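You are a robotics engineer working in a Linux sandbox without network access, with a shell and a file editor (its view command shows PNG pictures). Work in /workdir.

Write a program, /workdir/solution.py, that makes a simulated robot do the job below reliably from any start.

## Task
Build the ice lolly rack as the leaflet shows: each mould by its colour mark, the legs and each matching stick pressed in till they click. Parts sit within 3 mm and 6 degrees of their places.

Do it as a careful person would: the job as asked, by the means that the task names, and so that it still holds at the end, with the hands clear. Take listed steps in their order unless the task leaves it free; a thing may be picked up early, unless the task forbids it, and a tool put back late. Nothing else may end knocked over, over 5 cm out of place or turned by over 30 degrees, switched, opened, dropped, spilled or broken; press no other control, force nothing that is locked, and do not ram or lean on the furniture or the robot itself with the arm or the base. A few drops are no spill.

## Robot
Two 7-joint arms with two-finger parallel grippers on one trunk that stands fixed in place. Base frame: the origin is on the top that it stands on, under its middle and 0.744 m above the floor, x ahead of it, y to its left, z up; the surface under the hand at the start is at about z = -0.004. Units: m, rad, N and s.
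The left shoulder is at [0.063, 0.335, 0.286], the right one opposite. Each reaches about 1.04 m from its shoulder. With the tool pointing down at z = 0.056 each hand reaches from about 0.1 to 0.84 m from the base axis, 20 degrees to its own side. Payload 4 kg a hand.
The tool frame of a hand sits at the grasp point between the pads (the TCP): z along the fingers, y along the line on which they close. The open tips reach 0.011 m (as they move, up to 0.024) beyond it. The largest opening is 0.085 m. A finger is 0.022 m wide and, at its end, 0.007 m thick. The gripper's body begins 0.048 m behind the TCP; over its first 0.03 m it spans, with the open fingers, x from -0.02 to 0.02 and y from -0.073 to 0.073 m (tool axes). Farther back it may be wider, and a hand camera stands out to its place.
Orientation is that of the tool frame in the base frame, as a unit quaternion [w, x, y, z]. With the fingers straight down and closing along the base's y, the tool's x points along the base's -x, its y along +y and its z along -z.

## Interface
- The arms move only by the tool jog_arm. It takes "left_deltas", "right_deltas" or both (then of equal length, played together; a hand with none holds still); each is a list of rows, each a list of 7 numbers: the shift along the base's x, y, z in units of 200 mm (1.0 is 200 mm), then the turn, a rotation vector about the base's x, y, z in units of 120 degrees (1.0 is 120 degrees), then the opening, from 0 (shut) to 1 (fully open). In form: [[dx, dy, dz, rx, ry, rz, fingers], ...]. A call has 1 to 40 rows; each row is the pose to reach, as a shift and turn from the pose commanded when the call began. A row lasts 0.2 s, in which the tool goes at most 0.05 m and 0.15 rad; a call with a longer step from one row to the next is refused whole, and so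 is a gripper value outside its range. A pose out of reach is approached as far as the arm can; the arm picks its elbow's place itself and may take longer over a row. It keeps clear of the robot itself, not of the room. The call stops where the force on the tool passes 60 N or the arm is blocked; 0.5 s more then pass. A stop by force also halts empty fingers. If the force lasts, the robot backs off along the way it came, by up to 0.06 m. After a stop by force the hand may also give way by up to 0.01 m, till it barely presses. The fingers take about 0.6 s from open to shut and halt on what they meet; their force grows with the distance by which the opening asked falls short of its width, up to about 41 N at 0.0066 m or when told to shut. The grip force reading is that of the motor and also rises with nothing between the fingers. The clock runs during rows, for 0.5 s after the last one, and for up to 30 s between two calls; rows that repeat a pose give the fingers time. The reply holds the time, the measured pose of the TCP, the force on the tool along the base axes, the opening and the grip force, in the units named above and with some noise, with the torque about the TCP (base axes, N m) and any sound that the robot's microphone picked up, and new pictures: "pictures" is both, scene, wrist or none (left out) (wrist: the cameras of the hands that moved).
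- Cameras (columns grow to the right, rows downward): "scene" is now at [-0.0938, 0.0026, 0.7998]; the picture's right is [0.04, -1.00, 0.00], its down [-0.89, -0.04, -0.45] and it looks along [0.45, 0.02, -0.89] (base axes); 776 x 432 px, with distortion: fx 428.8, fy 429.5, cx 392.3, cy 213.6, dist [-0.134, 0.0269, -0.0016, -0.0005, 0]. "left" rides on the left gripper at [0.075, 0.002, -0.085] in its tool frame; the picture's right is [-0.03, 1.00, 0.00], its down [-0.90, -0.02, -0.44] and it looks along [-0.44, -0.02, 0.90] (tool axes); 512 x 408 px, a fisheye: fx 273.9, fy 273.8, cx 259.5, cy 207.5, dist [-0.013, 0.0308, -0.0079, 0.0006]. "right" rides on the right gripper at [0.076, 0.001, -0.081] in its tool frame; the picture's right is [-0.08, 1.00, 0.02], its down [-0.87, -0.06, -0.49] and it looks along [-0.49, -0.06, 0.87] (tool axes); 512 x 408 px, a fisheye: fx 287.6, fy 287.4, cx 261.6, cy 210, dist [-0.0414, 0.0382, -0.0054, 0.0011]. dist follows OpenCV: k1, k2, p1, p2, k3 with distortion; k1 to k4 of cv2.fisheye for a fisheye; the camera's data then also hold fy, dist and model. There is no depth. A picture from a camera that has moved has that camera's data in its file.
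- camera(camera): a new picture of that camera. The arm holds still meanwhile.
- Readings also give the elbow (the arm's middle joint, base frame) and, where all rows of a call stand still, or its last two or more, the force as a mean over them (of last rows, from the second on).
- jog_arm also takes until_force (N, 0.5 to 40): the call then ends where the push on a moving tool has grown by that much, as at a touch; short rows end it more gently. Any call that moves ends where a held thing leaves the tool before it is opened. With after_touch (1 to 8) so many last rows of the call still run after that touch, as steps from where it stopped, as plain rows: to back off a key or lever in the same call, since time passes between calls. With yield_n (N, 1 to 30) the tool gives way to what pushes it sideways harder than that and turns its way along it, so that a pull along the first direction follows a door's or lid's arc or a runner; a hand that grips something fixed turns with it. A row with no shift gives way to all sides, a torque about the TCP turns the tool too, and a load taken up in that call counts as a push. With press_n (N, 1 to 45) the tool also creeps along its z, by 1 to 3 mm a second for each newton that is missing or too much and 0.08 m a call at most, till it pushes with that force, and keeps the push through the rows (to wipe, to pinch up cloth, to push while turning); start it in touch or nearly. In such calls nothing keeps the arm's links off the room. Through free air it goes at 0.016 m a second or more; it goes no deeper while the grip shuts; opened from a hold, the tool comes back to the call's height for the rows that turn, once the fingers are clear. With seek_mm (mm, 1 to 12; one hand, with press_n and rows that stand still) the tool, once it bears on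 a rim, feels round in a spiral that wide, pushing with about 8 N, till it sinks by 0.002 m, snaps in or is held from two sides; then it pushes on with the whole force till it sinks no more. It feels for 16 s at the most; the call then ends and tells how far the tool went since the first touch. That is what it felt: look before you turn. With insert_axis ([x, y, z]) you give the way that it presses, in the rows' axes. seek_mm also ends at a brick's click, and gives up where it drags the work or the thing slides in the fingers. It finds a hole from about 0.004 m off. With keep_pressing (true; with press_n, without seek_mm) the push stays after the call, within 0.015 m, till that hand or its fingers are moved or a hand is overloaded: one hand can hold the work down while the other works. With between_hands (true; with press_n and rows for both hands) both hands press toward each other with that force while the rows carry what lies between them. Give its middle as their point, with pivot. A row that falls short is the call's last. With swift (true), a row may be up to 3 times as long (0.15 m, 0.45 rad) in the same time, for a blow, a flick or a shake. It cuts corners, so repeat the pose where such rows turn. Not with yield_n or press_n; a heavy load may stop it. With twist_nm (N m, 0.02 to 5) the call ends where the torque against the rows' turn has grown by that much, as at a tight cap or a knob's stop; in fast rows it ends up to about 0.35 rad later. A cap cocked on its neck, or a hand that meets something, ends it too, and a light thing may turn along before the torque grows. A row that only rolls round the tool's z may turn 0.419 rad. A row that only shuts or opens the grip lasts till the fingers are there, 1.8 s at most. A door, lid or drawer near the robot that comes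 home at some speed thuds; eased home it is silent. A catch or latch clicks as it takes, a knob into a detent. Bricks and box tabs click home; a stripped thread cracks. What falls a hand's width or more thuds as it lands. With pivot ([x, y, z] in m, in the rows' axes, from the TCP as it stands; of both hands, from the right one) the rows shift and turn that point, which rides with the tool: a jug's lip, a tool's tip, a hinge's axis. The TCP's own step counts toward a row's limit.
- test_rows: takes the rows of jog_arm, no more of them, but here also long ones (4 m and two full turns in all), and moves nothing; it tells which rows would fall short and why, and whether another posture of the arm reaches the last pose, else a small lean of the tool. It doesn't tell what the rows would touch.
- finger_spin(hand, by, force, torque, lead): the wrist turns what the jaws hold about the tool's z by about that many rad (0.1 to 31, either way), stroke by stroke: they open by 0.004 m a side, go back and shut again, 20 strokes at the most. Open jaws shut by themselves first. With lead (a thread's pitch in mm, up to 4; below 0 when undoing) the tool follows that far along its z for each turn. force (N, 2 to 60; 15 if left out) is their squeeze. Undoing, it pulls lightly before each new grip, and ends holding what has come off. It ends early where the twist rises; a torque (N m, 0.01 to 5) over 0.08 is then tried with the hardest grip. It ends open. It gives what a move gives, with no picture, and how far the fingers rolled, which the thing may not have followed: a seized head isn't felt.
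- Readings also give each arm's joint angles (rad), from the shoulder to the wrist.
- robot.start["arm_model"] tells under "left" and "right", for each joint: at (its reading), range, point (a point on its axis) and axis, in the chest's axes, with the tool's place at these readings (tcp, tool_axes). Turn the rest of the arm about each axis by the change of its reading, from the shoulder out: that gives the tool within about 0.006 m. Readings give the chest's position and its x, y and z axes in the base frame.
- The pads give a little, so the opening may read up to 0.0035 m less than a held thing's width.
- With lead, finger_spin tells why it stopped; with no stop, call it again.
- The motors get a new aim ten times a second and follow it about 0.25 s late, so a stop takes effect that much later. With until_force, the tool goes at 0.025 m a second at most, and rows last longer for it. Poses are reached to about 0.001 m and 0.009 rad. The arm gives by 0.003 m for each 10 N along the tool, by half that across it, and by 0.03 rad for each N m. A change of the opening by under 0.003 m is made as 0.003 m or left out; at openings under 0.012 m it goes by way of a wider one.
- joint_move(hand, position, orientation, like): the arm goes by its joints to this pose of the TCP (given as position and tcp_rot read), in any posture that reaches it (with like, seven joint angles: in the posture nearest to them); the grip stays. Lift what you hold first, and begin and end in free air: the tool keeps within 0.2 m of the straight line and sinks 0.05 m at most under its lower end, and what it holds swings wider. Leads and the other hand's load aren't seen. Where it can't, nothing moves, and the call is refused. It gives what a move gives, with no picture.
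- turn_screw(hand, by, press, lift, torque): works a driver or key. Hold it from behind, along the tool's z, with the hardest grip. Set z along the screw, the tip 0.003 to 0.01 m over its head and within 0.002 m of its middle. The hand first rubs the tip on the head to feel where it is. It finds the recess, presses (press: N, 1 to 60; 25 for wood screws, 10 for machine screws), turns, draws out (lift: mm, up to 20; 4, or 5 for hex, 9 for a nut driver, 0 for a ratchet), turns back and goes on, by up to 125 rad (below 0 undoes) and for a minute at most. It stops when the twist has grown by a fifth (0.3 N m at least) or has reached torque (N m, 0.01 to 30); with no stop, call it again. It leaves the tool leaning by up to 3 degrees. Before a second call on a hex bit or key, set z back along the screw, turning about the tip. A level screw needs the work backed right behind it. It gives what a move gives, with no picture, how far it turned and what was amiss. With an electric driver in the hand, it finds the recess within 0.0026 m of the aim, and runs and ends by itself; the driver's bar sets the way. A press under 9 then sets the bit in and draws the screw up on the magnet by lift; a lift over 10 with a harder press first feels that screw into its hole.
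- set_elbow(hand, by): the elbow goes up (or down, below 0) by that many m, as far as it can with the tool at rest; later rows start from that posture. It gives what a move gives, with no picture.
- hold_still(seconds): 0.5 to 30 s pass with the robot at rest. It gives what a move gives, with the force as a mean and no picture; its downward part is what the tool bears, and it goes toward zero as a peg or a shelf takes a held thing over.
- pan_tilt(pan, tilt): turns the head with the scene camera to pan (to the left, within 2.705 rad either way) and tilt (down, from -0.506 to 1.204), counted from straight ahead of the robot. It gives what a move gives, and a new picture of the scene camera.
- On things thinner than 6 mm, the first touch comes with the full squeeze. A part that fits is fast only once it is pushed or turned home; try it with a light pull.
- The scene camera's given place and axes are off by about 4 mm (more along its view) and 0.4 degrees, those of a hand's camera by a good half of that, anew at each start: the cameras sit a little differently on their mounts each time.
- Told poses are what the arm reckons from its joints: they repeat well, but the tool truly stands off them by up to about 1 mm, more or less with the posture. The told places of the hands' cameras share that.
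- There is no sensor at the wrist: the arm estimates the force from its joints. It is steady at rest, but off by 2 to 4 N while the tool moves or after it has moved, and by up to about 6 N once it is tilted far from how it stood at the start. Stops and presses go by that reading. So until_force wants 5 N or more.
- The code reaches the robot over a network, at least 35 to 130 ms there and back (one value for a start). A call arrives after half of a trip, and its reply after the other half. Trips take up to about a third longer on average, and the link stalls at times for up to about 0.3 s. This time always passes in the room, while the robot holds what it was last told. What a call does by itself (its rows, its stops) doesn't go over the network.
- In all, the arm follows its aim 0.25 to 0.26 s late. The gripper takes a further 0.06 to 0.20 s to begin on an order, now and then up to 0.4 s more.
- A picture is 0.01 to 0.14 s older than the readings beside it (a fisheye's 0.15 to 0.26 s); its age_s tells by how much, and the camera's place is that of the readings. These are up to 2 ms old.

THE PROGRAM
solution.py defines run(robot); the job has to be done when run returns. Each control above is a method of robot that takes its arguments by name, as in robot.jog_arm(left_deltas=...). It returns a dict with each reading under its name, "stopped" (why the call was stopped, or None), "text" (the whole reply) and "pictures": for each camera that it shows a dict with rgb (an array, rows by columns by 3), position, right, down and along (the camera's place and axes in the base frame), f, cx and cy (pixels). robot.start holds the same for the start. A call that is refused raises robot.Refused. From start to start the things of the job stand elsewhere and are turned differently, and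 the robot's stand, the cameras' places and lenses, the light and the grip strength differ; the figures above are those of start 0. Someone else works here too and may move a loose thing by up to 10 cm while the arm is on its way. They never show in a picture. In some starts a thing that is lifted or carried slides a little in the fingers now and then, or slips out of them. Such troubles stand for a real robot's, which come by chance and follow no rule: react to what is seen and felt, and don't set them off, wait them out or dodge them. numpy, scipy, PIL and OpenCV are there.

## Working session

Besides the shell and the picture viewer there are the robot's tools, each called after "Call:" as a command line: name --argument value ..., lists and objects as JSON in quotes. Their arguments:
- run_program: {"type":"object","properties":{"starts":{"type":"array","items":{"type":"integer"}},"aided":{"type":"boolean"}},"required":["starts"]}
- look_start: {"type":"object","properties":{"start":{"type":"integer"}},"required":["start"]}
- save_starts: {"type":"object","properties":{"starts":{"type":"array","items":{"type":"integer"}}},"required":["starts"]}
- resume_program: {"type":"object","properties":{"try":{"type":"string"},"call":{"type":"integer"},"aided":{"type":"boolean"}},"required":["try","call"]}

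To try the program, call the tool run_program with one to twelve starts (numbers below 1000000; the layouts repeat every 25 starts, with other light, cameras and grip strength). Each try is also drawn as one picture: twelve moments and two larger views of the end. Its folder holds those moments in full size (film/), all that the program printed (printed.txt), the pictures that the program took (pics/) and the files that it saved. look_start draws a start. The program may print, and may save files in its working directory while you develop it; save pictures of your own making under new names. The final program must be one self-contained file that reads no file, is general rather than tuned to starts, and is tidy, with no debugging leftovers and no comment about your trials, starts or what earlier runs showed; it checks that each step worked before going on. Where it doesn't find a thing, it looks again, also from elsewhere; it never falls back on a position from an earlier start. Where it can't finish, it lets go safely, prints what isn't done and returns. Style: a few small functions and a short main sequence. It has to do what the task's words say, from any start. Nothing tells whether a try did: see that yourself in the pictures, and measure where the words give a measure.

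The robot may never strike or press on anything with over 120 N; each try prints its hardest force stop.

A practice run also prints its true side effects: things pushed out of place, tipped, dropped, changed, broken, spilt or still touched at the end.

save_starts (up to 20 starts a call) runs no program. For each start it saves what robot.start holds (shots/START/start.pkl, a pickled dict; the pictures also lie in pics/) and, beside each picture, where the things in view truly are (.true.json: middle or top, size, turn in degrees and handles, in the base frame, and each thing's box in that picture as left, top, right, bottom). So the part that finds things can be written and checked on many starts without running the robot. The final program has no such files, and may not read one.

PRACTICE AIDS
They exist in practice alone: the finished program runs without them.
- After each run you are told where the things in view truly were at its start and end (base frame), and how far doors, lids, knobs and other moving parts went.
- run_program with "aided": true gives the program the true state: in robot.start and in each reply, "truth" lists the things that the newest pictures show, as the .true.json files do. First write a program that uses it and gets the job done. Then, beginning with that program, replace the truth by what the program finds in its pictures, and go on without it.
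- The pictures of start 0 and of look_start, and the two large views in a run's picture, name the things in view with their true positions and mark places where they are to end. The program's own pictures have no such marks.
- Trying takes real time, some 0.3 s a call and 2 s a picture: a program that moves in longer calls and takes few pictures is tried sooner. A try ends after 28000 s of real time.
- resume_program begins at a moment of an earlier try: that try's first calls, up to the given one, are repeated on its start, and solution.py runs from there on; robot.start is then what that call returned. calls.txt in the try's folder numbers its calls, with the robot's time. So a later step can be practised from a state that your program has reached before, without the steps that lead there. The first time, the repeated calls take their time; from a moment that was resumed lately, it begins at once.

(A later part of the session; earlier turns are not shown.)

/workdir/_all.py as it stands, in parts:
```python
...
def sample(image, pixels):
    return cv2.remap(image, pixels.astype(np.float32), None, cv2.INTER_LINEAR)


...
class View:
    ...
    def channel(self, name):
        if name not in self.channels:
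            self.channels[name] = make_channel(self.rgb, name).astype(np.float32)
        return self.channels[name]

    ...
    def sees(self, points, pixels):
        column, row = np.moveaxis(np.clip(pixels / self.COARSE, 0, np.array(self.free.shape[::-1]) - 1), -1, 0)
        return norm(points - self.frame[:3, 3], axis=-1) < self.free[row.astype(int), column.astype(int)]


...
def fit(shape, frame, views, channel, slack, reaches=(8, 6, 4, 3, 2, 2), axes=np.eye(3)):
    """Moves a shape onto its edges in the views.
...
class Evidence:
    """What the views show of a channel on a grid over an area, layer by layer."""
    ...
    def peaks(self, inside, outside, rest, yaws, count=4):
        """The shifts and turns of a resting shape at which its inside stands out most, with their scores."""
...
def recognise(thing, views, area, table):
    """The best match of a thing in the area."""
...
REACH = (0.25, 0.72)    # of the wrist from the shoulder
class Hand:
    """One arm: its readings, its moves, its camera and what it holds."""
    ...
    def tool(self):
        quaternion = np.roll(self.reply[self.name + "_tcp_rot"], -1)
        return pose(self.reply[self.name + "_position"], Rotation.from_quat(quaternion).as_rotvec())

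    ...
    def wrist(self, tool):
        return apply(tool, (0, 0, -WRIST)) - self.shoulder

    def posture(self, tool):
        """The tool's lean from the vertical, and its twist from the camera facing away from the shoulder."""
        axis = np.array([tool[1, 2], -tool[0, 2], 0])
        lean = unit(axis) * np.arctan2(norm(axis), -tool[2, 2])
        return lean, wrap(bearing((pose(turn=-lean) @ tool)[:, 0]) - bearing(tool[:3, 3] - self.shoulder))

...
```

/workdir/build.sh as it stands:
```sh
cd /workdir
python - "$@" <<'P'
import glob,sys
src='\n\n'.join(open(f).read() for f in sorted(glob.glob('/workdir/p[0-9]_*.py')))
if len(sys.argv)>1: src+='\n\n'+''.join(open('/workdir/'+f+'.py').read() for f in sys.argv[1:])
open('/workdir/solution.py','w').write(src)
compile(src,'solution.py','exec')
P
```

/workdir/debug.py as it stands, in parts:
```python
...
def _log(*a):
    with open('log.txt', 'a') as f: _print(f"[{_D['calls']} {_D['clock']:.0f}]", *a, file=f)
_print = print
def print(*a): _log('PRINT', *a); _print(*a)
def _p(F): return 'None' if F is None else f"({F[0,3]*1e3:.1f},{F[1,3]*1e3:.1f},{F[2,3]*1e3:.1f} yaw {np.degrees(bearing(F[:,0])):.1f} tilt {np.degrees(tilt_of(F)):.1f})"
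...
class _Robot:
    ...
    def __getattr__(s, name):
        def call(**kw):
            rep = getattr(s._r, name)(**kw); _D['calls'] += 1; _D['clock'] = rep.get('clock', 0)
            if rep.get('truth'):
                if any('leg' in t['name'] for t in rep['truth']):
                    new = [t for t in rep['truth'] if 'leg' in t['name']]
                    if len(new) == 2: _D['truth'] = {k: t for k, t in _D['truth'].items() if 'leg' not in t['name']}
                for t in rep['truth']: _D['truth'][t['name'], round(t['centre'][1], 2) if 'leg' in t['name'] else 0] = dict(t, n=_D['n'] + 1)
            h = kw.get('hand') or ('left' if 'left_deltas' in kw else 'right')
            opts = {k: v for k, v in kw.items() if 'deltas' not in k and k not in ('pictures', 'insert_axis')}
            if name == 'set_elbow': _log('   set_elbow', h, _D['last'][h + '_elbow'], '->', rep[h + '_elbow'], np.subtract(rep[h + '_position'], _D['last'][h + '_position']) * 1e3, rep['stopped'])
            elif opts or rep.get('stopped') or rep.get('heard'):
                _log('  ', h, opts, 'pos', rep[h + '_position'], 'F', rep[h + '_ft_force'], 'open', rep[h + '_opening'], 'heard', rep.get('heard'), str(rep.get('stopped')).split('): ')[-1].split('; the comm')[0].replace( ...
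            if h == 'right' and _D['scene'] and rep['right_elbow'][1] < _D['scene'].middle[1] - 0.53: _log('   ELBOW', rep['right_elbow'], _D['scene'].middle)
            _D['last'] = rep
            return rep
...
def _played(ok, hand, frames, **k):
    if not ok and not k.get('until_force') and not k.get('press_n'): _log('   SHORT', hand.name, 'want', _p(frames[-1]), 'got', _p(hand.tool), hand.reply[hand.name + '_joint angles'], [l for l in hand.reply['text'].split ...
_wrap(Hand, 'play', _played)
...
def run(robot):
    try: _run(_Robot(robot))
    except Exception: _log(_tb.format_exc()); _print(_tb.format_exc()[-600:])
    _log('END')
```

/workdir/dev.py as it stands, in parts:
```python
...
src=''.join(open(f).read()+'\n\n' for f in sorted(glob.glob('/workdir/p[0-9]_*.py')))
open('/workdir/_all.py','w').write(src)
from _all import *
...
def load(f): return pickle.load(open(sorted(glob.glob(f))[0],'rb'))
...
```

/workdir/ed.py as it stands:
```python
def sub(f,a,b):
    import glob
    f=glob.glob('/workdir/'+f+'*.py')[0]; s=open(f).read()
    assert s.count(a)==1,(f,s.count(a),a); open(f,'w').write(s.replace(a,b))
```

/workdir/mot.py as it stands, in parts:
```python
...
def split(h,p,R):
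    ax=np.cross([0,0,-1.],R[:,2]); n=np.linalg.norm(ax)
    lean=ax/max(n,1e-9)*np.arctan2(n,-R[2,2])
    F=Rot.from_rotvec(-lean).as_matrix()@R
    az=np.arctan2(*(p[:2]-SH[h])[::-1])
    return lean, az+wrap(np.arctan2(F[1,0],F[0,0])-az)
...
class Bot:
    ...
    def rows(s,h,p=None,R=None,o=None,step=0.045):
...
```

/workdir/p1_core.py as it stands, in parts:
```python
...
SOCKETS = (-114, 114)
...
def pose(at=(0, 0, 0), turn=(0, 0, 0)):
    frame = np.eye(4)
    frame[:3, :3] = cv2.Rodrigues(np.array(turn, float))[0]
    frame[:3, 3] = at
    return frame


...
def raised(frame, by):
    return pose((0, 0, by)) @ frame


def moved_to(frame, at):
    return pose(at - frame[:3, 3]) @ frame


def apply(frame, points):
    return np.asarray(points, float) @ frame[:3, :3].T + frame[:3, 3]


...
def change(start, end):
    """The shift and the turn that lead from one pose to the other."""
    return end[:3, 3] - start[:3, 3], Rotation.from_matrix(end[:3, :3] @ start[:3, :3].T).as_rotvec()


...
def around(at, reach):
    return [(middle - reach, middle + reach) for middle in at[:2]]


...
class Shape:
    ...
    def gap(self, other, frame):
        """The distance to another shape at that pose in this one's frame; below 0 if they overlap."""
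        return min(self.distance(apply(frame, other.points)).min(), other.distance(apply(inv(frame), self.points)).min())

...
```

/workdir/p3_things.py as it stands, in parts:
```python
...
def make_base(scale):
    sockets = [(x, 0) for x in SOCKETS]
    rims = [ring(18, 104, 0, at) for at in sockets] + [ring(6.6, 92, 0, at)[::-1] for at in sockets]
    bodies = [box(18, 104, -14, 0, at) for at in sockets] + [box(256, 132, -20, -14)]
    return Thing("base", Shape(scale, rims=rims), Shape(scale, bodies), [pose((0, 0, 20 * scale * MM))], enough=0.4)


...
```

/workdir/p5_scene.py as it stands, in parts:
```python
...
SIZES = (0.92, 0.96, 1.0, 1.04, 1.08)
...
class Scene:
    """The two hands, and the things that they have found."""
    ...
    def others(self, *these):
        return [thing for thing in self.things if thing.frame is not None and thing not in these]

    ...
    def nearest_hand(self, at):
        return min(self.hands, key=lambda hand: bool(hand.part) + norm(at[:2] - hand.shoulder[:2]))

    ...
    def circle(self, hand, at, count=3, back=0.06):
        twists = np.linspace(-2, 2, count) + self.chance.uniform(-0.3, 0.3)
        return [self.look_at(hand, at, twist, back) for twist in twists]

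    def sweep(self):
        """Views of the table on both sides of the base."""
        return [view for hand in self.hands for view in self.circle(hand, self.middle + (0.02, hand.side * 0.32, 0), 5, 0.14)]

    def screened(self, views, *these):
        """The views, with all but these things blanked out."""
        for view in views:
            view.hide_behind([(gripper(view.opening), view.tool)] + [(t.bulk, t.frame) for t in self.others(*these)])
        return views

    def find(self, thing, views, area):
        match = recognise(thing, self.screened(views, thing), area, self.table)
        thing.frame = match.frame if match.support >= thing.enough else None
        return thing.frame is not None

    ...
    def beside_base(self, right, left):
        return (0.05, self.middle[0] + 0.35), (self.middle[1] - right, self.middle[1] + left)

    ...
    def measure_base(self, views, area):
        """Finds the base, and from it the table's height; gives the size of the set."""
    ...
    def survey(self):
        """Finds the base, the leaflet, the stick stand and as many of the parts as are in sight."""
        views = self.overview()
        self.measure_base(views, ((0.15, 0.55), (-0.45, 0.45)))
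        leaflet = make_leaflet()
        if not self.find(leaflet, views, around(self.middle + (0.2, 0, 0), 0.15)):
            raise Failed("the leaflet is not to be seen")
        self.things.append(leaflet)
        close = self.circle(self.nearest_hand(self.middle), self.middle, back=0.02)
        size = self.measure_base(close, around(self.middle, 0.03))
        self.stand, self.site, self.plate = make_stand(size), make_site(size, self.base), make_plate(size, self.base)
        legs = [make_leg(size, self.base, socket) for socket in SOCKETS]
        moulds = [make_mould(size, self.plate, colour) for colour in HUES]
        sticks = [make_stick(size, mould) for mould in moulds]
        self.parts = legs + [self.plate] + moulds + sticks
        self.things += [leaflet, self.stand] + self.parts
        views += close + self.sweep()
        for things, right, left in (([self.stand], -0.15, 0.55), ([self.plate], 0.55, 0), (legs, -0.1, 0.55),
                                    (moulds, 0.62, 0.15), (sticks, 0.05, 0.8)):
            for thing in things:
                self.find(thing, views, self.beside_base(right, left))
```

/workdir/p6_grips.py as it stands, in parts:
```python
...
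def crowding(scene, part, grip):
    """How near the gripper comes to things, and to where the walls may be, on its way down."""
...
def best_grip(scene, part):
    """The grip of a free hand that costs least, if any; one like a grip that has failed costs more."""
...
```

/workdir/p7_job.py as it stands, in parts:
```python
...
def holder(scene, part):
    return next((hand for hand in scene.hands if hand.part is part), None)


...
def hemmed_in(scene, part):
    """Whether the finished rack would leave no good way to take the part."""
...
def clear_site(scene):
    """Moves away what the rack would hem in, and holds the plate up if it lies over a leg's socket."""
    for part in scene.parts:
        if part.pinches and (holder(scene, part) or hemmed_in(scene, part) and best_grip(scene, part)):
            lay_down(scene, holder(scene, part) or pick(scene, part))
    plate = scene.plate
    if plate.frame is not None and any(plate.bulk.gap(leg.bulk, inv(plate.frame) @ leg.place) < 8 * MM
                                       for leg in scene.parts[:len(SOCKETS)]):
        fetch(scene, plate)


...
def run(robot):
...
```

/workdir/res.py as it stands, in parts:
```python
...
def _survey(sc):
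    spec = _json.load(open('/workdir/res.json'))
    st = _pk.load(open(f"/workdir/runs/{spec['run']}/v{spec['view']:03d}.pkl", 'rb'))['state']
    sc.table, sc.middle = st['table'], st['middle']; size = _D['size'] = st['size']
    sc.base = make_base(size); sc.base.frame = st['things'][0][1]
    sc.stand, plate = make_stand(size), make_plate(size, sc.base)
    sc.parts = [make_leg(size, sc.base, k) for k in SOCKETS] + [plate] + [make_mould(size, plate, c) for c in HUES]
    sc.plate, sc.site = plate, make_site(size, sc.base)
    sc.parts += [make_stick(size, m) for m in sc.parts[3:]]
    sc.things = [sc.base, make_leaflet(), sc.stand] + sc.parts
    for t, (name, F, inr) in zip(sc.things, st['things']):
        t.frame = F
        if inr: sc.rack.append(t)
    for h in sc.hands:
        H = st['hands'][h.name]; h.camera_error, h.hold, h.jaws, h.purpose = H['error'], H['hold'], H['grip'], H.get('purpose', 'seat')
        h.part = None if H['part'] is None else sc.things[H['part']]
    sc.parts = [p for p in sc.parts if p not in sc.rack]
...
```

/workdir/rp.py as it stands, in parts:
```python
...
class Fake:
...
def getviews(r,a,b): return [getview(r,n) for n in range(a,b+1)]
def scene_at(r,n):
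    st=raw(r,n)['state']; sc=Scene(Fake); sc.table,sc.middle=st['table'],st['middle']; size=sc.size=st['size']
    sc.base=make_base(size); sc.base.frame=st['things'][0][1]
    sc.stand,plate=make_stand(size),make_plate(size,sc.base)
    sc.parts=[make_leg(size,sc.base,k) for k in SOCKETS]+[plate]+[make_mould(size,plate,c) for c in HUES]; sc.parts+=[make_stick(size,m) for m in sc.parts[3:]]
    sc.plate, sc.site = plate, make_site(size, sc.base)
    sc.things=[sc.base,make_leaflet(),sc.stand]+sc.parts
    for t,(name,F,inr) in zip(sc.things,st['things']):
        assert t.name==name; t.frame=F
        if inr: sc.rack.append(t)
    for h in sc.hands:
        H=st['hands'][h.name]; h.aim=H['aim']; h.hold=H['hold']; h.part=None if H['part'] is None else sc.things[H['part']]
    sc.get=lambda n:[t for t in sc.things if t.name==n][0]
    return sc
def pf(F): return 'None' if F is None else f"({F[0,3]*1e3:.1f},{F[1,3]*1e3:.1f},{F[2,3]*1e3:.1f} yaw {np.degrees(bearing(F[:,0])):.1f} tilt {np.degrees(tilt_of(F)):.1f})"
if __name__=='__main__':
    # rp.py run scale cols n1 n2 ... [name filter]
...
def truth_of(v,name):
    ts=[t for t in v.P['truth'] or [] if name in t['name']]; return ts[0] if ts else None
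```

```bash
cd /workdir && python - <<'E'
from ed import sub
sub('p7_',"    for part in scene.parts:\n        if part.pinches and (holder(scene, part) or hemmed_in(scene, part) and best_grip(scene, part)):","    for part in scene.moulds + scene.sticks:\n        if holder(scene, part) or hemmed_in(scene, part) and best_grip(scene, part):")
sub('p7_',"for leg in scene.parts[:len(SOCKETS)]","for leg in scene.legs")
s=open('p5_scene.py').read(); a=s.index('        legs = [make_leg'); import re
s=s[:a]+re.sub(r'\b(legs|moulds|sticks)\b',r'self.\1',s[a:]); open('p5_scene.py','w').write(s)
sub('res',"    sc.things = [","    sc.legs, sc.moulds, sc.sticks = sc.parts[:2], sc.parts[3:11], sc.parts[11:]\n    sc.things = [")
sub('rp',"    sc.things=[","    sc.legs, sc.moulds, sc.sticks = sc.parts[:2], sc.parts[3:11], sc.parts[11:]\n    sc.things=[")
sub('debug',"_print(_tb.format_exc()[-600:])","_print('CRASH')")
sub('debug',"def print(*a): _log('PRINT', *a); _print(*a)","def print(*a): _log('PRINT', *a)")
E
cat > sv.py <<'E'
# offline survey replay: sv.py out run...  -> states in sv/<run>.pkl
from rp import *
def resurvey(r):
    vs=getviews(r,1,17); sc=Scene(Fake); sc.overview=lambda:vs[:4]; sc.circle=lambda *a,**k:vs[4:7]; sc.sweep=lambda:vs[7:17]
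    sup={}; old=_all.recognise
    def rec(th,*a): m=old(th,*a); sup[th]=m.support; return m
    _all.recognise=rec; sc.survey(); _all.recognise=old
    del sc.overview,sc.circle,sc.sweep
    T={}
    for v in vs:
        for t in v.P['truth'] or []: T[t['name'],round(t['centre'][1],2) if 'leg' in t['name'] else 0]=t
    return sc,sup,list(T.values())
if __name__=='__main__':
  os.makedirs('sv',exist_ok=True)
  for r in sys.argv[1:]:
    sc,sup,T=resurvey(r); pickle.dump(sc,open(f'sv/{r}.pkl','wb')); out=[]
    for t in [sc.stand]+sc.parts:
        nm=t.name[:3]+t.name.split()[-1][0].upper()
        if t.frame is None: out.append(f'{nm}:MISSING({sup[t]:.2f})'); continue
        pts=t.bulk.points; c=apply(t.frame,(pts.min(0)+pts.max(0))/2); ts=[x for x in T if t.name in x['name']]
        e=min([norm(c-x['centre']) for x in ts],default=0)*1e3
        if e>5 or sup[t]<t.enough+.1: out.append(f'{nm}:{sup[t]:.2f}/{e:.0f}mm')
    z0=min([x['foot_top_z'][0] for x in T if 'leg' in x['name']],default=0)-.005; s0=[x['size'][0]/.252 for x in T if 'plate' in x['name']]
    print(r,'table err %.1f'%((sc.table-z0)*1e3),'size err %.3f'%(sc.legs[0].width/.006-(s0[0] if s0 else 1)),*out,flush=True)
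E
cat > dry.py <<'E'
# dry run of the job logic with a kinematic fake robot
from rp import *
class Dry:
    class Refused(Exception): pass
    def __init__(s,sc): s.sc=sc; s.rep=dict(Fake.start); s.cmd={h.name:h.aim for h in sc.hands}
    def set_elbow(s,**k): return s.rep
    def jog_arm(s,**k):
        n='left' if 'left_deltas' in k else 'right'; rows=np.array(k[n+'_deltas']); h=getattr(s.sc,n); assert len(rows)<=40
        Fs=[s.cmd[n]]+[moved_to(pose(turn=r[3:6]*np.radians(120))@s.cmd[n],s.cmd[n][:3,3]+r[:3]*.2) for r in rows]
        for a,b in zip(Fs,Fs[1:]):
            d,t=change(a,b); assert norm(d)<=.05 and norm(t)<=.15,(d,t)
            w=norm(h.wrist(b))
            if not .243<w<.728: print('      REACH',n,round(w,3),pf(b))
        F=s.cmd[n]=Fs[-1]; r=dict(s.rep); r[n+'_position']=F[:3,3]; r[n+'_tcp_rot']=np.roll(Rotation.from_matrix(F[:3,:3]).as_quat(),1)
        r[n+'_opening']=max(rows[-1,6]*.085,.005); r[n+'_joint angles']=[0]*6+[-h.side*h.posture(F)[1]]; r['stopped']=None; r['heard']='snap'; r[n+'_elbow']=h.shoulder; s.rep=r; return r
def dry(r,verbose=False):
    sc=pickle.load(open(f'sv/{r}.pkl','rb')); rb=Dry(sc)
    for h in sc.hands: h.robot=rb
    Hand.look=lambda s:None; Scene.check=lambda *a:True; Scene.search=lambda *a:None; Scene.survey=lambda s:None
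    S=_all.Scene; mk=lambda robot:sc; mk.survey=S.survey; _all.Scene=mk
    g0=_all.grasp; l0=_all.lay_down
    def grasp(part,g):
        c=crowding(sc,part,g)
        if verbose or g.cost+c>1 or g.purpose=='carry': print('  ',part.name,g.hand.name,g.purpose,pf(g.tool),f'w {g.width*1e3:.0f} cost {g.cost:.2f} crowd {c:.2f} twist {g.hand.posture(g.tool)[1]:.1f} at',(apply(inv(part.frame)@g.tool,(0,0,.024))*1e3).round(),'rack',len(sc.rack))
        g0(part,g)
    def lay(scene,hand):
        p=hand.part; l0(scene,hand); print('     laid',pf(p.frame),'gap %.0f'%(1e3*min(p.bulk.gap(t.bulk,inv(p.frame)@t.frame) for t in sc.others(p)+[sc.site])))
    _all.grasp=grasp; _all.lay_down=lay; print(r,sc.middle); _all.run(rb); _all.Scene=S; _all.grasp=g0; _all.lay_down=l0
if __name__=='__main__':
    for r in sys.argv[1:]: dry(r)
E
export OMP_NUM_THREADS=1; (python sv.py 100 101 102 > a.txt & python sv.py 103 104 105 > b.txt; wait); cat a.txt b.txt; python dry.py 100 101 102 103 104 105 2>&1 | cut -c1-200
```

```text
Traceback (most recent call last):
  File "/workdir/dry.py", line 30, in <module>
    for r in sys.argv[1:]: dry(r)
                           ~~~^^^
  File "/workdir/dry.py", line 17, in dry
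    sc=pickle.load(open(f'sv/{r}.pkl','rb')); rb=Dry(sc)
                   ~~~~^^^^^^^^^^^^^^^^^^^^
FileNotFoundError: [Errno 2] No such file or directory: 'sv/100.pkl'Traceback (most recent call last):
  File "/workdir/sv.py", line 16, in <module>
    sc,sup,T=resurvey(r); pickle.dump(sc,open(f'sv/{r}.pkl','wb')); out=[]
             ~~~~~~~~^^^
  File "/workdir/sv.py", line 5, in resurvey
    sup={}; old=_all.recognise
                ^^^^
NameError: name '_all' is not defined. Did you mean: 'all'?
Traceback (most recent call last):
  File "/workdir/sv.py", line 16, in <module>
    sc,sup,T=resurvey(r); pickle.dump(sc,open(f'sv/{r}.pkl','wb')); out=[]
             ~~~~~~~~^^^
  File "/workdir/sv.py", line 5, in resurvey
    sup={}; old=_all.recognise
                ^^^^
NameError: name '_all' is not defined. Did you mean: 'all'?
```

```bash
cd /workdir && sed -i 's/^from rp import \*/from rp import *\nimport _all/' sv.py dry.py; python - <<'E'
s=open('/workdir/dev.py').read()
s=s.replace("open('/workdir/_all.py','w').write(src)","if open('/workdir/_all.py').read()!=src: open('/workdir/_all.tmp%d'%os.getpid(),'w').write(src); os.replace('/workdir/_all.tmp%d'%os.getpid(),'/workdir/_all.py')")
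open('/workdir/dev.py','w').write(s)
E
export OMP_NUM_THREADS=1; (python sv.py 100 101 102 > a.txt & python sv.py 103 104 105 > b.txt; wait); cat a.txt b.txt; python dry.py 100 101 102 103 104 105 2>&1 | cut -c1-200
```

```text
100 table err 4.7 size err -0.017 yelS:0.31/3mm
101 table err 1.0 size err -0.007 yelM:0.77/5mm
102 table err 1.6 size err -0.005
103 table err 4.0 size err -0.015
104 table err 0.9 size err -0.003 yelS:0.27/274mm
105 table err 3.0 size err -0.016
100 [ 0.3447 -0.0775  0.0007]
   pink stick right carry (280.4,101.4,27.5 yaw 11.1 tilt 180.0) w 23 cost 2.57 crowd 0.00 twist -0.9 at [ 0. -7. 34.] rack 1
     laid (165.2,-47.3,42.0 yaw 15.4 tilt 106.7) gap 55
   orange stick left pass (509.2,69.9,24.6 yaw -175.5 tilt 167.4) w 15 cost 0.99 crowd 2.83 twist -2.5 at [  0.  -2. -49.] rack 1
     laid (342.0,472.5,40.6 yaw -159.7 tilt 76.8) gap 42
      REACH left 0.239 (228.0,329.5,59.3 yaw -31.3 tilt 167.4)
      REACH left 0.235 (223.6,328.9,59.3 yaw -31.3 tilt 167.4)
      REACH left 0.235 (223.6,328.9,59.3 yaw -31.3 tilt 167.4)
      REACH left 0.24 (223.6,328.9,73.3 yaw -31.3 tilt 167.4)
   yellow stick left carry (496.5,355.0,48.5 yaw 14.9 tilt 180.0) w 23 cost 2.50 crowd 0.00 twist 0.2 at [ 0. -9. 29.] rack 18
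     laid (164.2,-87.2,41.6 yaw 13.9 tilt 75.9) gap 73
101 [ 0.3546  0.1114 -0.001 ]
   pink stick right carry (286.3,313.7,30.6 yaw -10.3 tilt 180.0) w 20 cost 2.62 crowd 0.00 twist -1.4 at [-1. -6. 30.] rack 1
     laid (179.7,84.6,39.8 yaw 24.7 tilt 109.4) gap 34
   purple stick left carry (536.7,449.7,22.6 yaw -50.5 tilt 180.0) w 20 cost 2.67 crowd 0.00 twist -1.1 at [-0. -4. 37.] rack 14
     laid (257.5,-75.4,39.2 yaw 25.5 tilt 108.4) gap 68
   yellow stick left pass (440.9,587.8,42.3 yaw -174.6 tilt 180.0) w 13 cost 0.95 crowd 0.05 twist 2.6 at [  0.  -9. -48.] rack 18
102 [ 0.3594 -0.1363 -0.0074]
103 [ 0.3731  0.1353 -0.001 ]
   blue stick left carry (413.8,618.7,24.3 yaw 63.6 tilt 154.8) w 22 cost 2.88 crowd 0.00 twist 0.4 at [ 0. -4. 21.] rack 13
     laid (198.4,108.7,39.0 yaw 30.8 tilt 106.6) gap 58
   pink stick left pass (370.9,288.2,48.2 yaw 89.7 tilt 180.0) w 14 cost 0.41 crowd 0.61 twist 1.7 at [  0.  -9. -51.] rack 15
   yellow stick left carry (453.0,623.3,21.5 yaw -44.5 tilt 180.0) w 22 cost 2.62 crowd 0.00 twist -1.4 at [ 0. -7. 32.] rack 18
     laid (186.6,110.8,39.5 yaw -55.2 tilt 107.3) gap 49
104 [ 0.3126 -0.0501 -0.0061]
   yellow stick left pass (605.8,597.8,18.9 yaw -70.9 tilt 167.4) w 14 cost 0.46 crowd 0.76 twist -1.7 at [ -0.  -3. -39.] rack 18
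105 [ 0.3465 -0.1606 -0.006 ]
   pink stick left carry (311.8,78.7,21.1 yaw -30.2 tilt 180.0) w 23 cost 2.51 crowd 0.00 twist 0.3 at [ 0. -7. 34.] rack 3
     laid (158.3,-164.0,35.6 yaw -74.1 tilt 107.0) gap 45
   blue stick left carry (409.2,344.6,15.2 yaw 60.9 tilt 180.0) w 23 cost 2.58 crowd 0.00 twist 1.0 at [ 0. -7. 34.] rack 13
     laid (170.0,-28.9,34.8 yaw 16.3 tilt 105.9) gap 47
   purple stick left carry (578.9,183.5,16.8 yaw -13.7 tilt 180.0) w 59 cost 2.96 crowd 0.33 twist 0.0 at [ -0. -14.   4.] rack 14
     laid (171.6,-28.8,35.9 yaw 16.3 tilt 107.4) gap 47
   orange stick left pass (513.7,-66.0,28.5 yaw 153.6 tilt 180.0) w 15 cost 1.28 crowd 0.00 twist -2.9 at [  0.  -9. -63.] rack 17
```

```bash
cd /workdir && python - <<'E'
from ed import sub
sub('p5_','''        close = self.circle(self.nearest_hand(self.middle), self.middle, back=0.02)
        size = self.measure_base(close, around(self.middle, 0.03))
''','''        views += self.circle(self.nearest_hand(self.middle), self.middle) + self.sweep()
        size = self.measure_base(views, around(self.middle, 0.03))
''')
sub('p5_',"        views += close + self.sweep()\n","")
sub('p5_','''                self.find(thing, views, self.beside_base(right, left))
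''','''                self.find(thing, views, self.beside_base(right, left))
        self.at_start = [copy(thing) for thing in self.others()]
''')
sub('p1_',"from dataclasses","from copy import copy\nfrom dataclasses")
sub('p4_','''        if norm(self.wrist(tool)) < REACH[0] or norm(self.wrist(raised(tool, rise))) > REACH[1]:
            return np.inf
        twist = abs(self.posture(tool)[1])
''','''        twist = abs(self.posture(tool)[1])
        if norm(self.wrist(tool)) < REACH[0] or norm(self.wrist(raised(tool, rise))) > REACH[1] or twist > 2.8:
            return np.inf
''')
sub('p7_',"scene.others(hand.part) + [scene.site] for z in (0, 0.04)]","scene.others(hand.part) + scene.at_start + [scene.site] for z in (0, 0.04)]")
sub('p7_',"(reach > 0.25)","(reach > 0.3)")
E
cat > t16.py <<'E'
from rp import *
r,name=sys.argv[1:3]; sc=pickle.load(open(f'sv/{r}.pkl','rb')); vs=getviews(r,1,17); thing=[t for t in sc.things if t.name==name][0]
sc.screened(vs,thing); radius = norm(np.vstack(thing.probes), axis=1).max()
ev=Evidence(vs,thing.cue,sc.beside_base(.05,.8),thing.step,radius); yaws=np.arange(-thing.period / 2, thing.period / 2, 2 * thing.step / radius)
print([truth_of(v,name) for v in vs if truth_of(v,name)][:1])
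for rest in thing.rests:
    for s,F in ev.peaks(*thing.probes,raised(rest,sc.table),yaws,4):
        m=fit(thing.look,F,vs,thing.channel,(0.01, 0.01, 0.003, thing.tilt, thing.tilt, 0.2, 0)); print(round(s,3),pf(F),round(m.support,2),pf(m.frame))
E
python t16.py 104 "yellow stick"; python rp.py 104 0.75 5 8 9 10 11 12 13 14 15 16 17 stand "yellow stick" plate
```

```text
[{'name': 'yellow stick', 'centre': [0.458, 0.35, 0.059], 'size': [0.032, 0.057, 0.11], 'yaw': 103.0, 'tilt': 0, 'foot_top_z': [0.004, 0.114]}]
0.076 (455.0,354.9,69.9 yaw -107.6 tilt 0.0) 0.61 (458.7,350.0,70.6 yaw -158.6 tilt 1.5)
0.066 (195.0,559.9,69.9 yaw 21.1 tilt 0.0) 0.18 (191.0,571.7,65.4 yaw 1.4 tilt 1.3)
0.063 (530.0,679.9,69.9 yaw -107.6 tilt 0.0) 0.05 (529.9,684.9,70.2 yaw -107.5 tilt 0.1)
0.063 (535.0,704.9,69.9 yaw -91.5 tilt 0.0) 0.03 (532.9,704.0,69.8 yaw -90.5 tilt 0.0)
0.089 (620.0,544.9,12.1 yaw 21.1 tilt 76.8) 0.27 (619.8,557.5,8.1 yaw 19.2 tilt 76.1)
0.079 (95.0,634.9,12.1 yaw 141.7 tilt 76.8) 0.28 (89.6,639.1,14.4 yaw 148.9 tilt 77.5)
0.071 (105.0,659.9,12.1 yaw 5.0 tilt 76.8) 0.21 (89.4,652.8,14.4 yaw 25.0 tilt 77.0)
0.071 (600.0,554.9,12.1 yaw 45.2 tilt 76.8) 0.24 (611.1,557.2,9.1 yaw 26.1 tilt 76.7)
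0.085 (615.0,544.9,12.1 yaw 85.4 tilt 106.0) 0.16 (610.0,546.8,12.7 yaw 86.0 tilt 105.8)
0.082 (100.0,644.9,12.1 yaw -131.7 tilt 106.0) 0.14 (99.9,640.3,8.4 yaw -129.2 tilt 106.2)
0.075 (100.0,744.9,12.1 yaw 5.0 tilt 106.0) 0.23 (101.4,744.6,14.5 yaw 3.8 tilt 105.7)
0.074 (640.0,524.9,12.1 yaw -155.9 tilt 106.0) 0.21 (640.5,542.7,14.3 yaw -160.7 tilt 106.0)Traceback (most recent call last):
  File "/workdir/rp.py", line 35, in <module>
    sc=scene_at(r,n if len(v.P['state']['things'])>5 and v.P['state']['things'][2][1] is not None else 18); sc.screened([v],*[t for t in sc.others() if any(k in t.name or k=='all' for k in names)]); items=[(t.look,t.frame) for t in sc.others() if any(k in t.name or k=='all' for k in names)]
  File "/workdir/rp.py", line 13, in scene_at
    st=raw(r,n)['state']; sc=Scene(Fake); sc.table,sc.middle=st['table'],st['middle']; size=sc.size=st['size']
       ~~~^^^^^
  File "/workdir/rp.py", line 6, in raw
    def raw(r,n): return pickle.load(open(f'{rundir(r)}/v{n:03d}.pkl','rb'))
                                     ~~~~^^^^^^^^^^^^^^^^^^^^^^^^^^^^^^^^^^
FileNotFoundError: [Errno 2] No such file or directory: '/workdir/runs/017_start104/v018.pkl'
```

View /workdir/v/m.png

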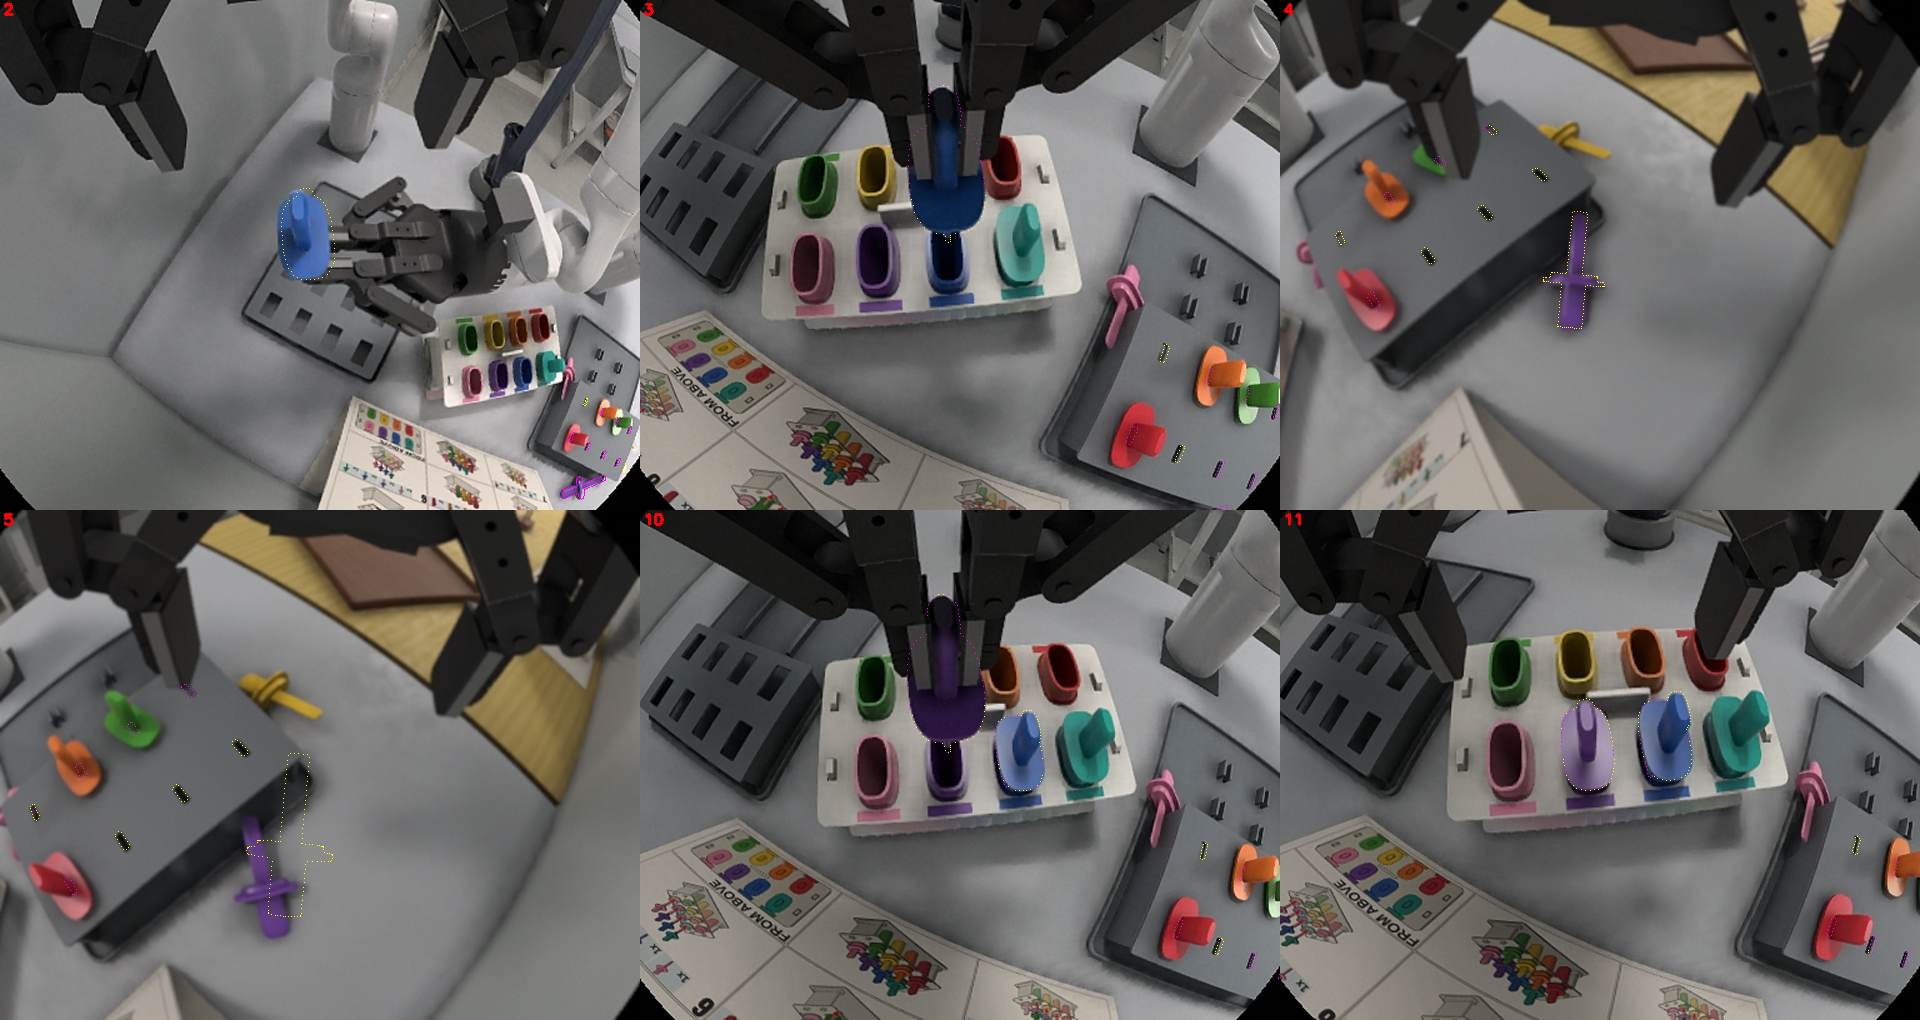

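```bash
cd /workdir && python - <<'E'
from ed import sub
sub('p2_','''                seen = view.sees(points, pixels)
                total, count = total + seen * sample(view.channel(self.channel), pixels), count + seen
''','''                weight = view.sees(points, pixels) * (0.35 / norm(points - view.frame[:3, 3], axis=-1)) ** 2
                total, count = total + weight * sample(view.channel(self.channel), pixels), count + weight
''')
sub('p3_',"    guesses: int = 4\n","    guesses: int = 12           # how many of the search's finds are matched closely\n")
sub('p3_',"tilt=0.1, guesses=12,","tilt=0.1,")
sub('rp',"sc=scene_at(r,n if len(v.P['state']['things'])>5 and v.P['state']['things'][2][1] is not None else 18);","sc=scene_at(r,n) if len(v.P['state']['things'])>5 and v.P['state']['things'][2][1] is not None else scene_at(r,18) if count(r)>17 else pickle.load(open(f'sv/{r[-3:]}.pkl','rb'));")
sub('res',"    for h in sc.hands:","    sc.at_start = [copy(t) for t in sc.things]\n    for t, x in zip(sc.at_start, _pk.load(open(f\"/workdir/runs/{spec['run']}/v018.pkl\", 'rb'))['state']['things']): t.frame = x[1]\n    sc.at_start = [t for t in sc.at_start if t.frame is not None]\n    for h in sc.hands:")
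E
export OMP_NUM_THREADS=1; time (python sv.py 100 101 102 > a.txt & python sv.py 103 104 105 > b.txt; wait); cat a.txt b.txt; python t16.py 104 "yellow stick" | head -7; python dry.py 100 101 102 103 104 105 2>&1 | grep -v "left\|right" | cut -c1-200; sh build.sh debug
```

```text
100 table err 1.3 size err -0.003
101 table err -0.8 size err -0.003
102 table err 0.4 size err 0.001
103 table err -0.6 size err 0.005
104 table err 1.3 size err -0.053 legL:MISSING(0.29) legL:MISSING(0.29) plaP:MISSING(0.41) pinM:0.55/6mm redM:0.45/7mm
105 table err -0.9 size err -0.001
[{'name': 'yellow stick', 'centre': [0.458, 0.35, 0.059], 'size': [0.032, 0.057, 0.11], 'yaw': 103.0, 'tilt': 0, 'foot_top_z': [0.004, 0.114]}]
0.179 (455.0,356.0,66.6 yaw 47.4 tilt 0.0) 0.85 (458.0,350.4,70.6 yaw 14.6 tilt 1.1)
0.152 (475.0,361.0,66.6 yaw 47.4 tilt 0.0) 0.85 (458.7,350.4,70.6 yaw 16.0 tilt 1.6)
0.124 (440.0,341.0,66.6 yaw -146.3 tilt 0.0) 0.85 (457.8,350.3,70.6 yaw -165.4 tilt 0.9)
0.108 (470.0,341.0,66.6 yaw -3.1 tilt 0.0) 0.86 (458.0,350.5,70.5 yaw 13.7 tilt 1.1)
0.068 (625.0,541.0,11.7 yaw 22.2 tilt 76.8) 0.2 (620.7,552.5,10.2 yaw 21.3 tilt 76.5)
0.059 (105.0,671.0,11.7 yaw -3.1 tilt 76.8) 0.23 (99.2,676.5,11.3 yaw 2.1 tilt 76.7)
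100 [ 0.345  -0.0757 -0.0027]
     laid (165.5,-45.7,38.9 yaw 15.5 tilt 106.8) gap 54
     laid (342.2,474.4,37.7 yaw -159.4 tilt 76.7) gap 41
     laid (354.8,465.3,39.3 yaw 114.6 tilt 75.2) gap 62
101 [ 0.3547  0.112  -0.0028]
     laid (208.7,65.8,38.2 yaw -55.9 tilt 109.5) gap 22
     laid (177.6,638.9,37.5 yaw 159.3 tilt 108.4) gap 129
102 [ 0.3594 -0.1361 -0.0086]
103 [ 0.3724  0.1356 -0.0056]
     laid (257.9,603.3,35.5 yaw 143.9 tilt 107.7) gap 71
     laid (173.6,724.1,35.3 yaw 163.9 tilt 107.4) gap 71
     laid (259.2,591.3,35.8 yaw 58.0 tilt 108.2) gap 79
104 [ 0.3138 -0.044  -0.0057]
Traceback (most recent call last):
  File "/workdir/dry.py", line 31, in <module>
    for r in sys.argv[1:]: dry(r)
                           ~~~^^^
  File "/workdir/dry.py", line 29, in dry
    _all.grasp=grasp; _all.lay_down=lay; print(r,sc.middle); _all.run(rb); _all.Scene=S; _all.grasp=g0; _all.lay_down=l0
                                                             ~~~~~~~~^^^^
  File "/workdir/_all.py", line 1172, in run
    attempt(scene, clear_site)
    ~~~~~~~^^^^^^^^^^^^^^^^^^^
  File "/workdir/_all.py", line 1151, in attempt
    return None if done() else step(scene, *arguments)
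                               ~~~~^^^^^^^^^^^^^^^^^^^
  File "/workdir/_all.py", line 1137, in clear_site
    if holder(scene, part) or hemmed_in(scene, part) and best_grip(scene, part):
                              ~~~~~~~~~^^^^^^^^^^^^^
  File "/workdir/_all.py", line 1128, in hemmed_in
    grip = best_grip(scene, part)
  File "/workdir/_all.py", line 938, in best_grip
    for grip in sorted((top_grips if part.stands else pinches)(part, hands), key=lambda grip: grip.cost):
                ~~~~~~^^^^^^^^^^^^^^^^^^^^^^^^^^^^^^^^^^^^^^^^^^^^^^^^^^^^^^^^^^^^^^^^^^^^^^^^^^^^^^^^^^
  File "/workdir/_all.py", line 892, in top_grips
    strain = hand.strain(tool, 0.09) + hand.strain(seating_pose(hand, part, squared(hold)), part.entry + 0.03)
                                                   ~~~~~~~~~~~~^^^^^^^^^^^^^^^^^^^^^^^^^^^
  File "/workdir/_all.py", line 882, in seating_pose
    return min((part.place @ level((0, 0, 0), turn) @ inv(hold) for turn in part.turns),
  File "/workdir/_all.py", line 882, in <genexpr>
    return min((part.place @ level((0, 0, 0), turn) @ inv(hold) for turn in part.turns),
                ^^^^^^^^^^
  File "/workdir/_all.py", line 469, in place
    return self.anchor.frame @ self.seat
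           ~~~~~~~~~~~~~~~~~~^~~~~~~~~~~
ValueError: matmul: Input operand 0 does not have enough dimensions (has 0, gufunc core with signature (n?,k),(k,m?)->(n?,m?) requires 1)
real	2m24.909s
user	4m44.740s
sys	0m1.737s
```

```bash
cd /workdir && cat > t17.py <<'E'
from rp import *
r=sys.argv[1]; vs=getviews(r,1,17); sc=Scene(Fake); s2=pickle.load(open(f'sv/{r}.pkl','rb'))
for views,area in ((vs[:4],((0.15, 0.55), (-0.45, 0.45))),(vs,around(s2.middle,.03))):
  for size in SIZES:
    m=recognise(make_base(size),sc.screened(views),area,-.004); g=fit(make_base(size).look,m.frame,views,'white',(0.01, 0.01, 0.01, 0, 0, 0.1, 0.03),(4,3,2,2))
    print(size,round(m.support,2),pf(m.frame),round(g.support,2),round(size*norm(g.frame[:3,0]),3))
E
python t17.py 104; python rp.py 104 0.75 5 2 4 5 6 7 8 13 15 16 17 base
```

```text
0.92 0.45 (332.0,169.9,13.9 yaw 85.9 tilt 0.0) 0.45 0.927
0.96 0.44 (312.7,-56.0,14.2 yaw 86.5 tilt 0.0) 0.44 0.961
1.0 0.48 (313.4,-48.6,14.2 yaw 86.3 tilt 0.0) 0.63 1.014
1.04 0.42 (326.9,183.9,13.7 yaw 86.0 tilt 0.0) 0.45 1.023
1.08 0.4 (309.0,-43.7,14.3 yaw 86.5 tilt 0.0) 0.44 1.07
0.92 0.43 (317.9,-39.4,13.8 yaw 86.5 tilt 0.0) 0.45 0.928
0.96 0.54 (314.6,-43.9,13.9 yaw 86.3 tilt 0.0) 0.55 0.963
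1.0 0.48 (313.5,-48.3,13.7 yaw 86.4 tilt 0.0) 0.69 1.017
1.04 0.49 (310.9,-52.5,13.4 yaw 86.4 tilt 0.0) 0.69 1.017
1.08 0.5 (317.3,-57.4,13.3 yaw 86.5 tilt 0.0) 0.53 1.074
```

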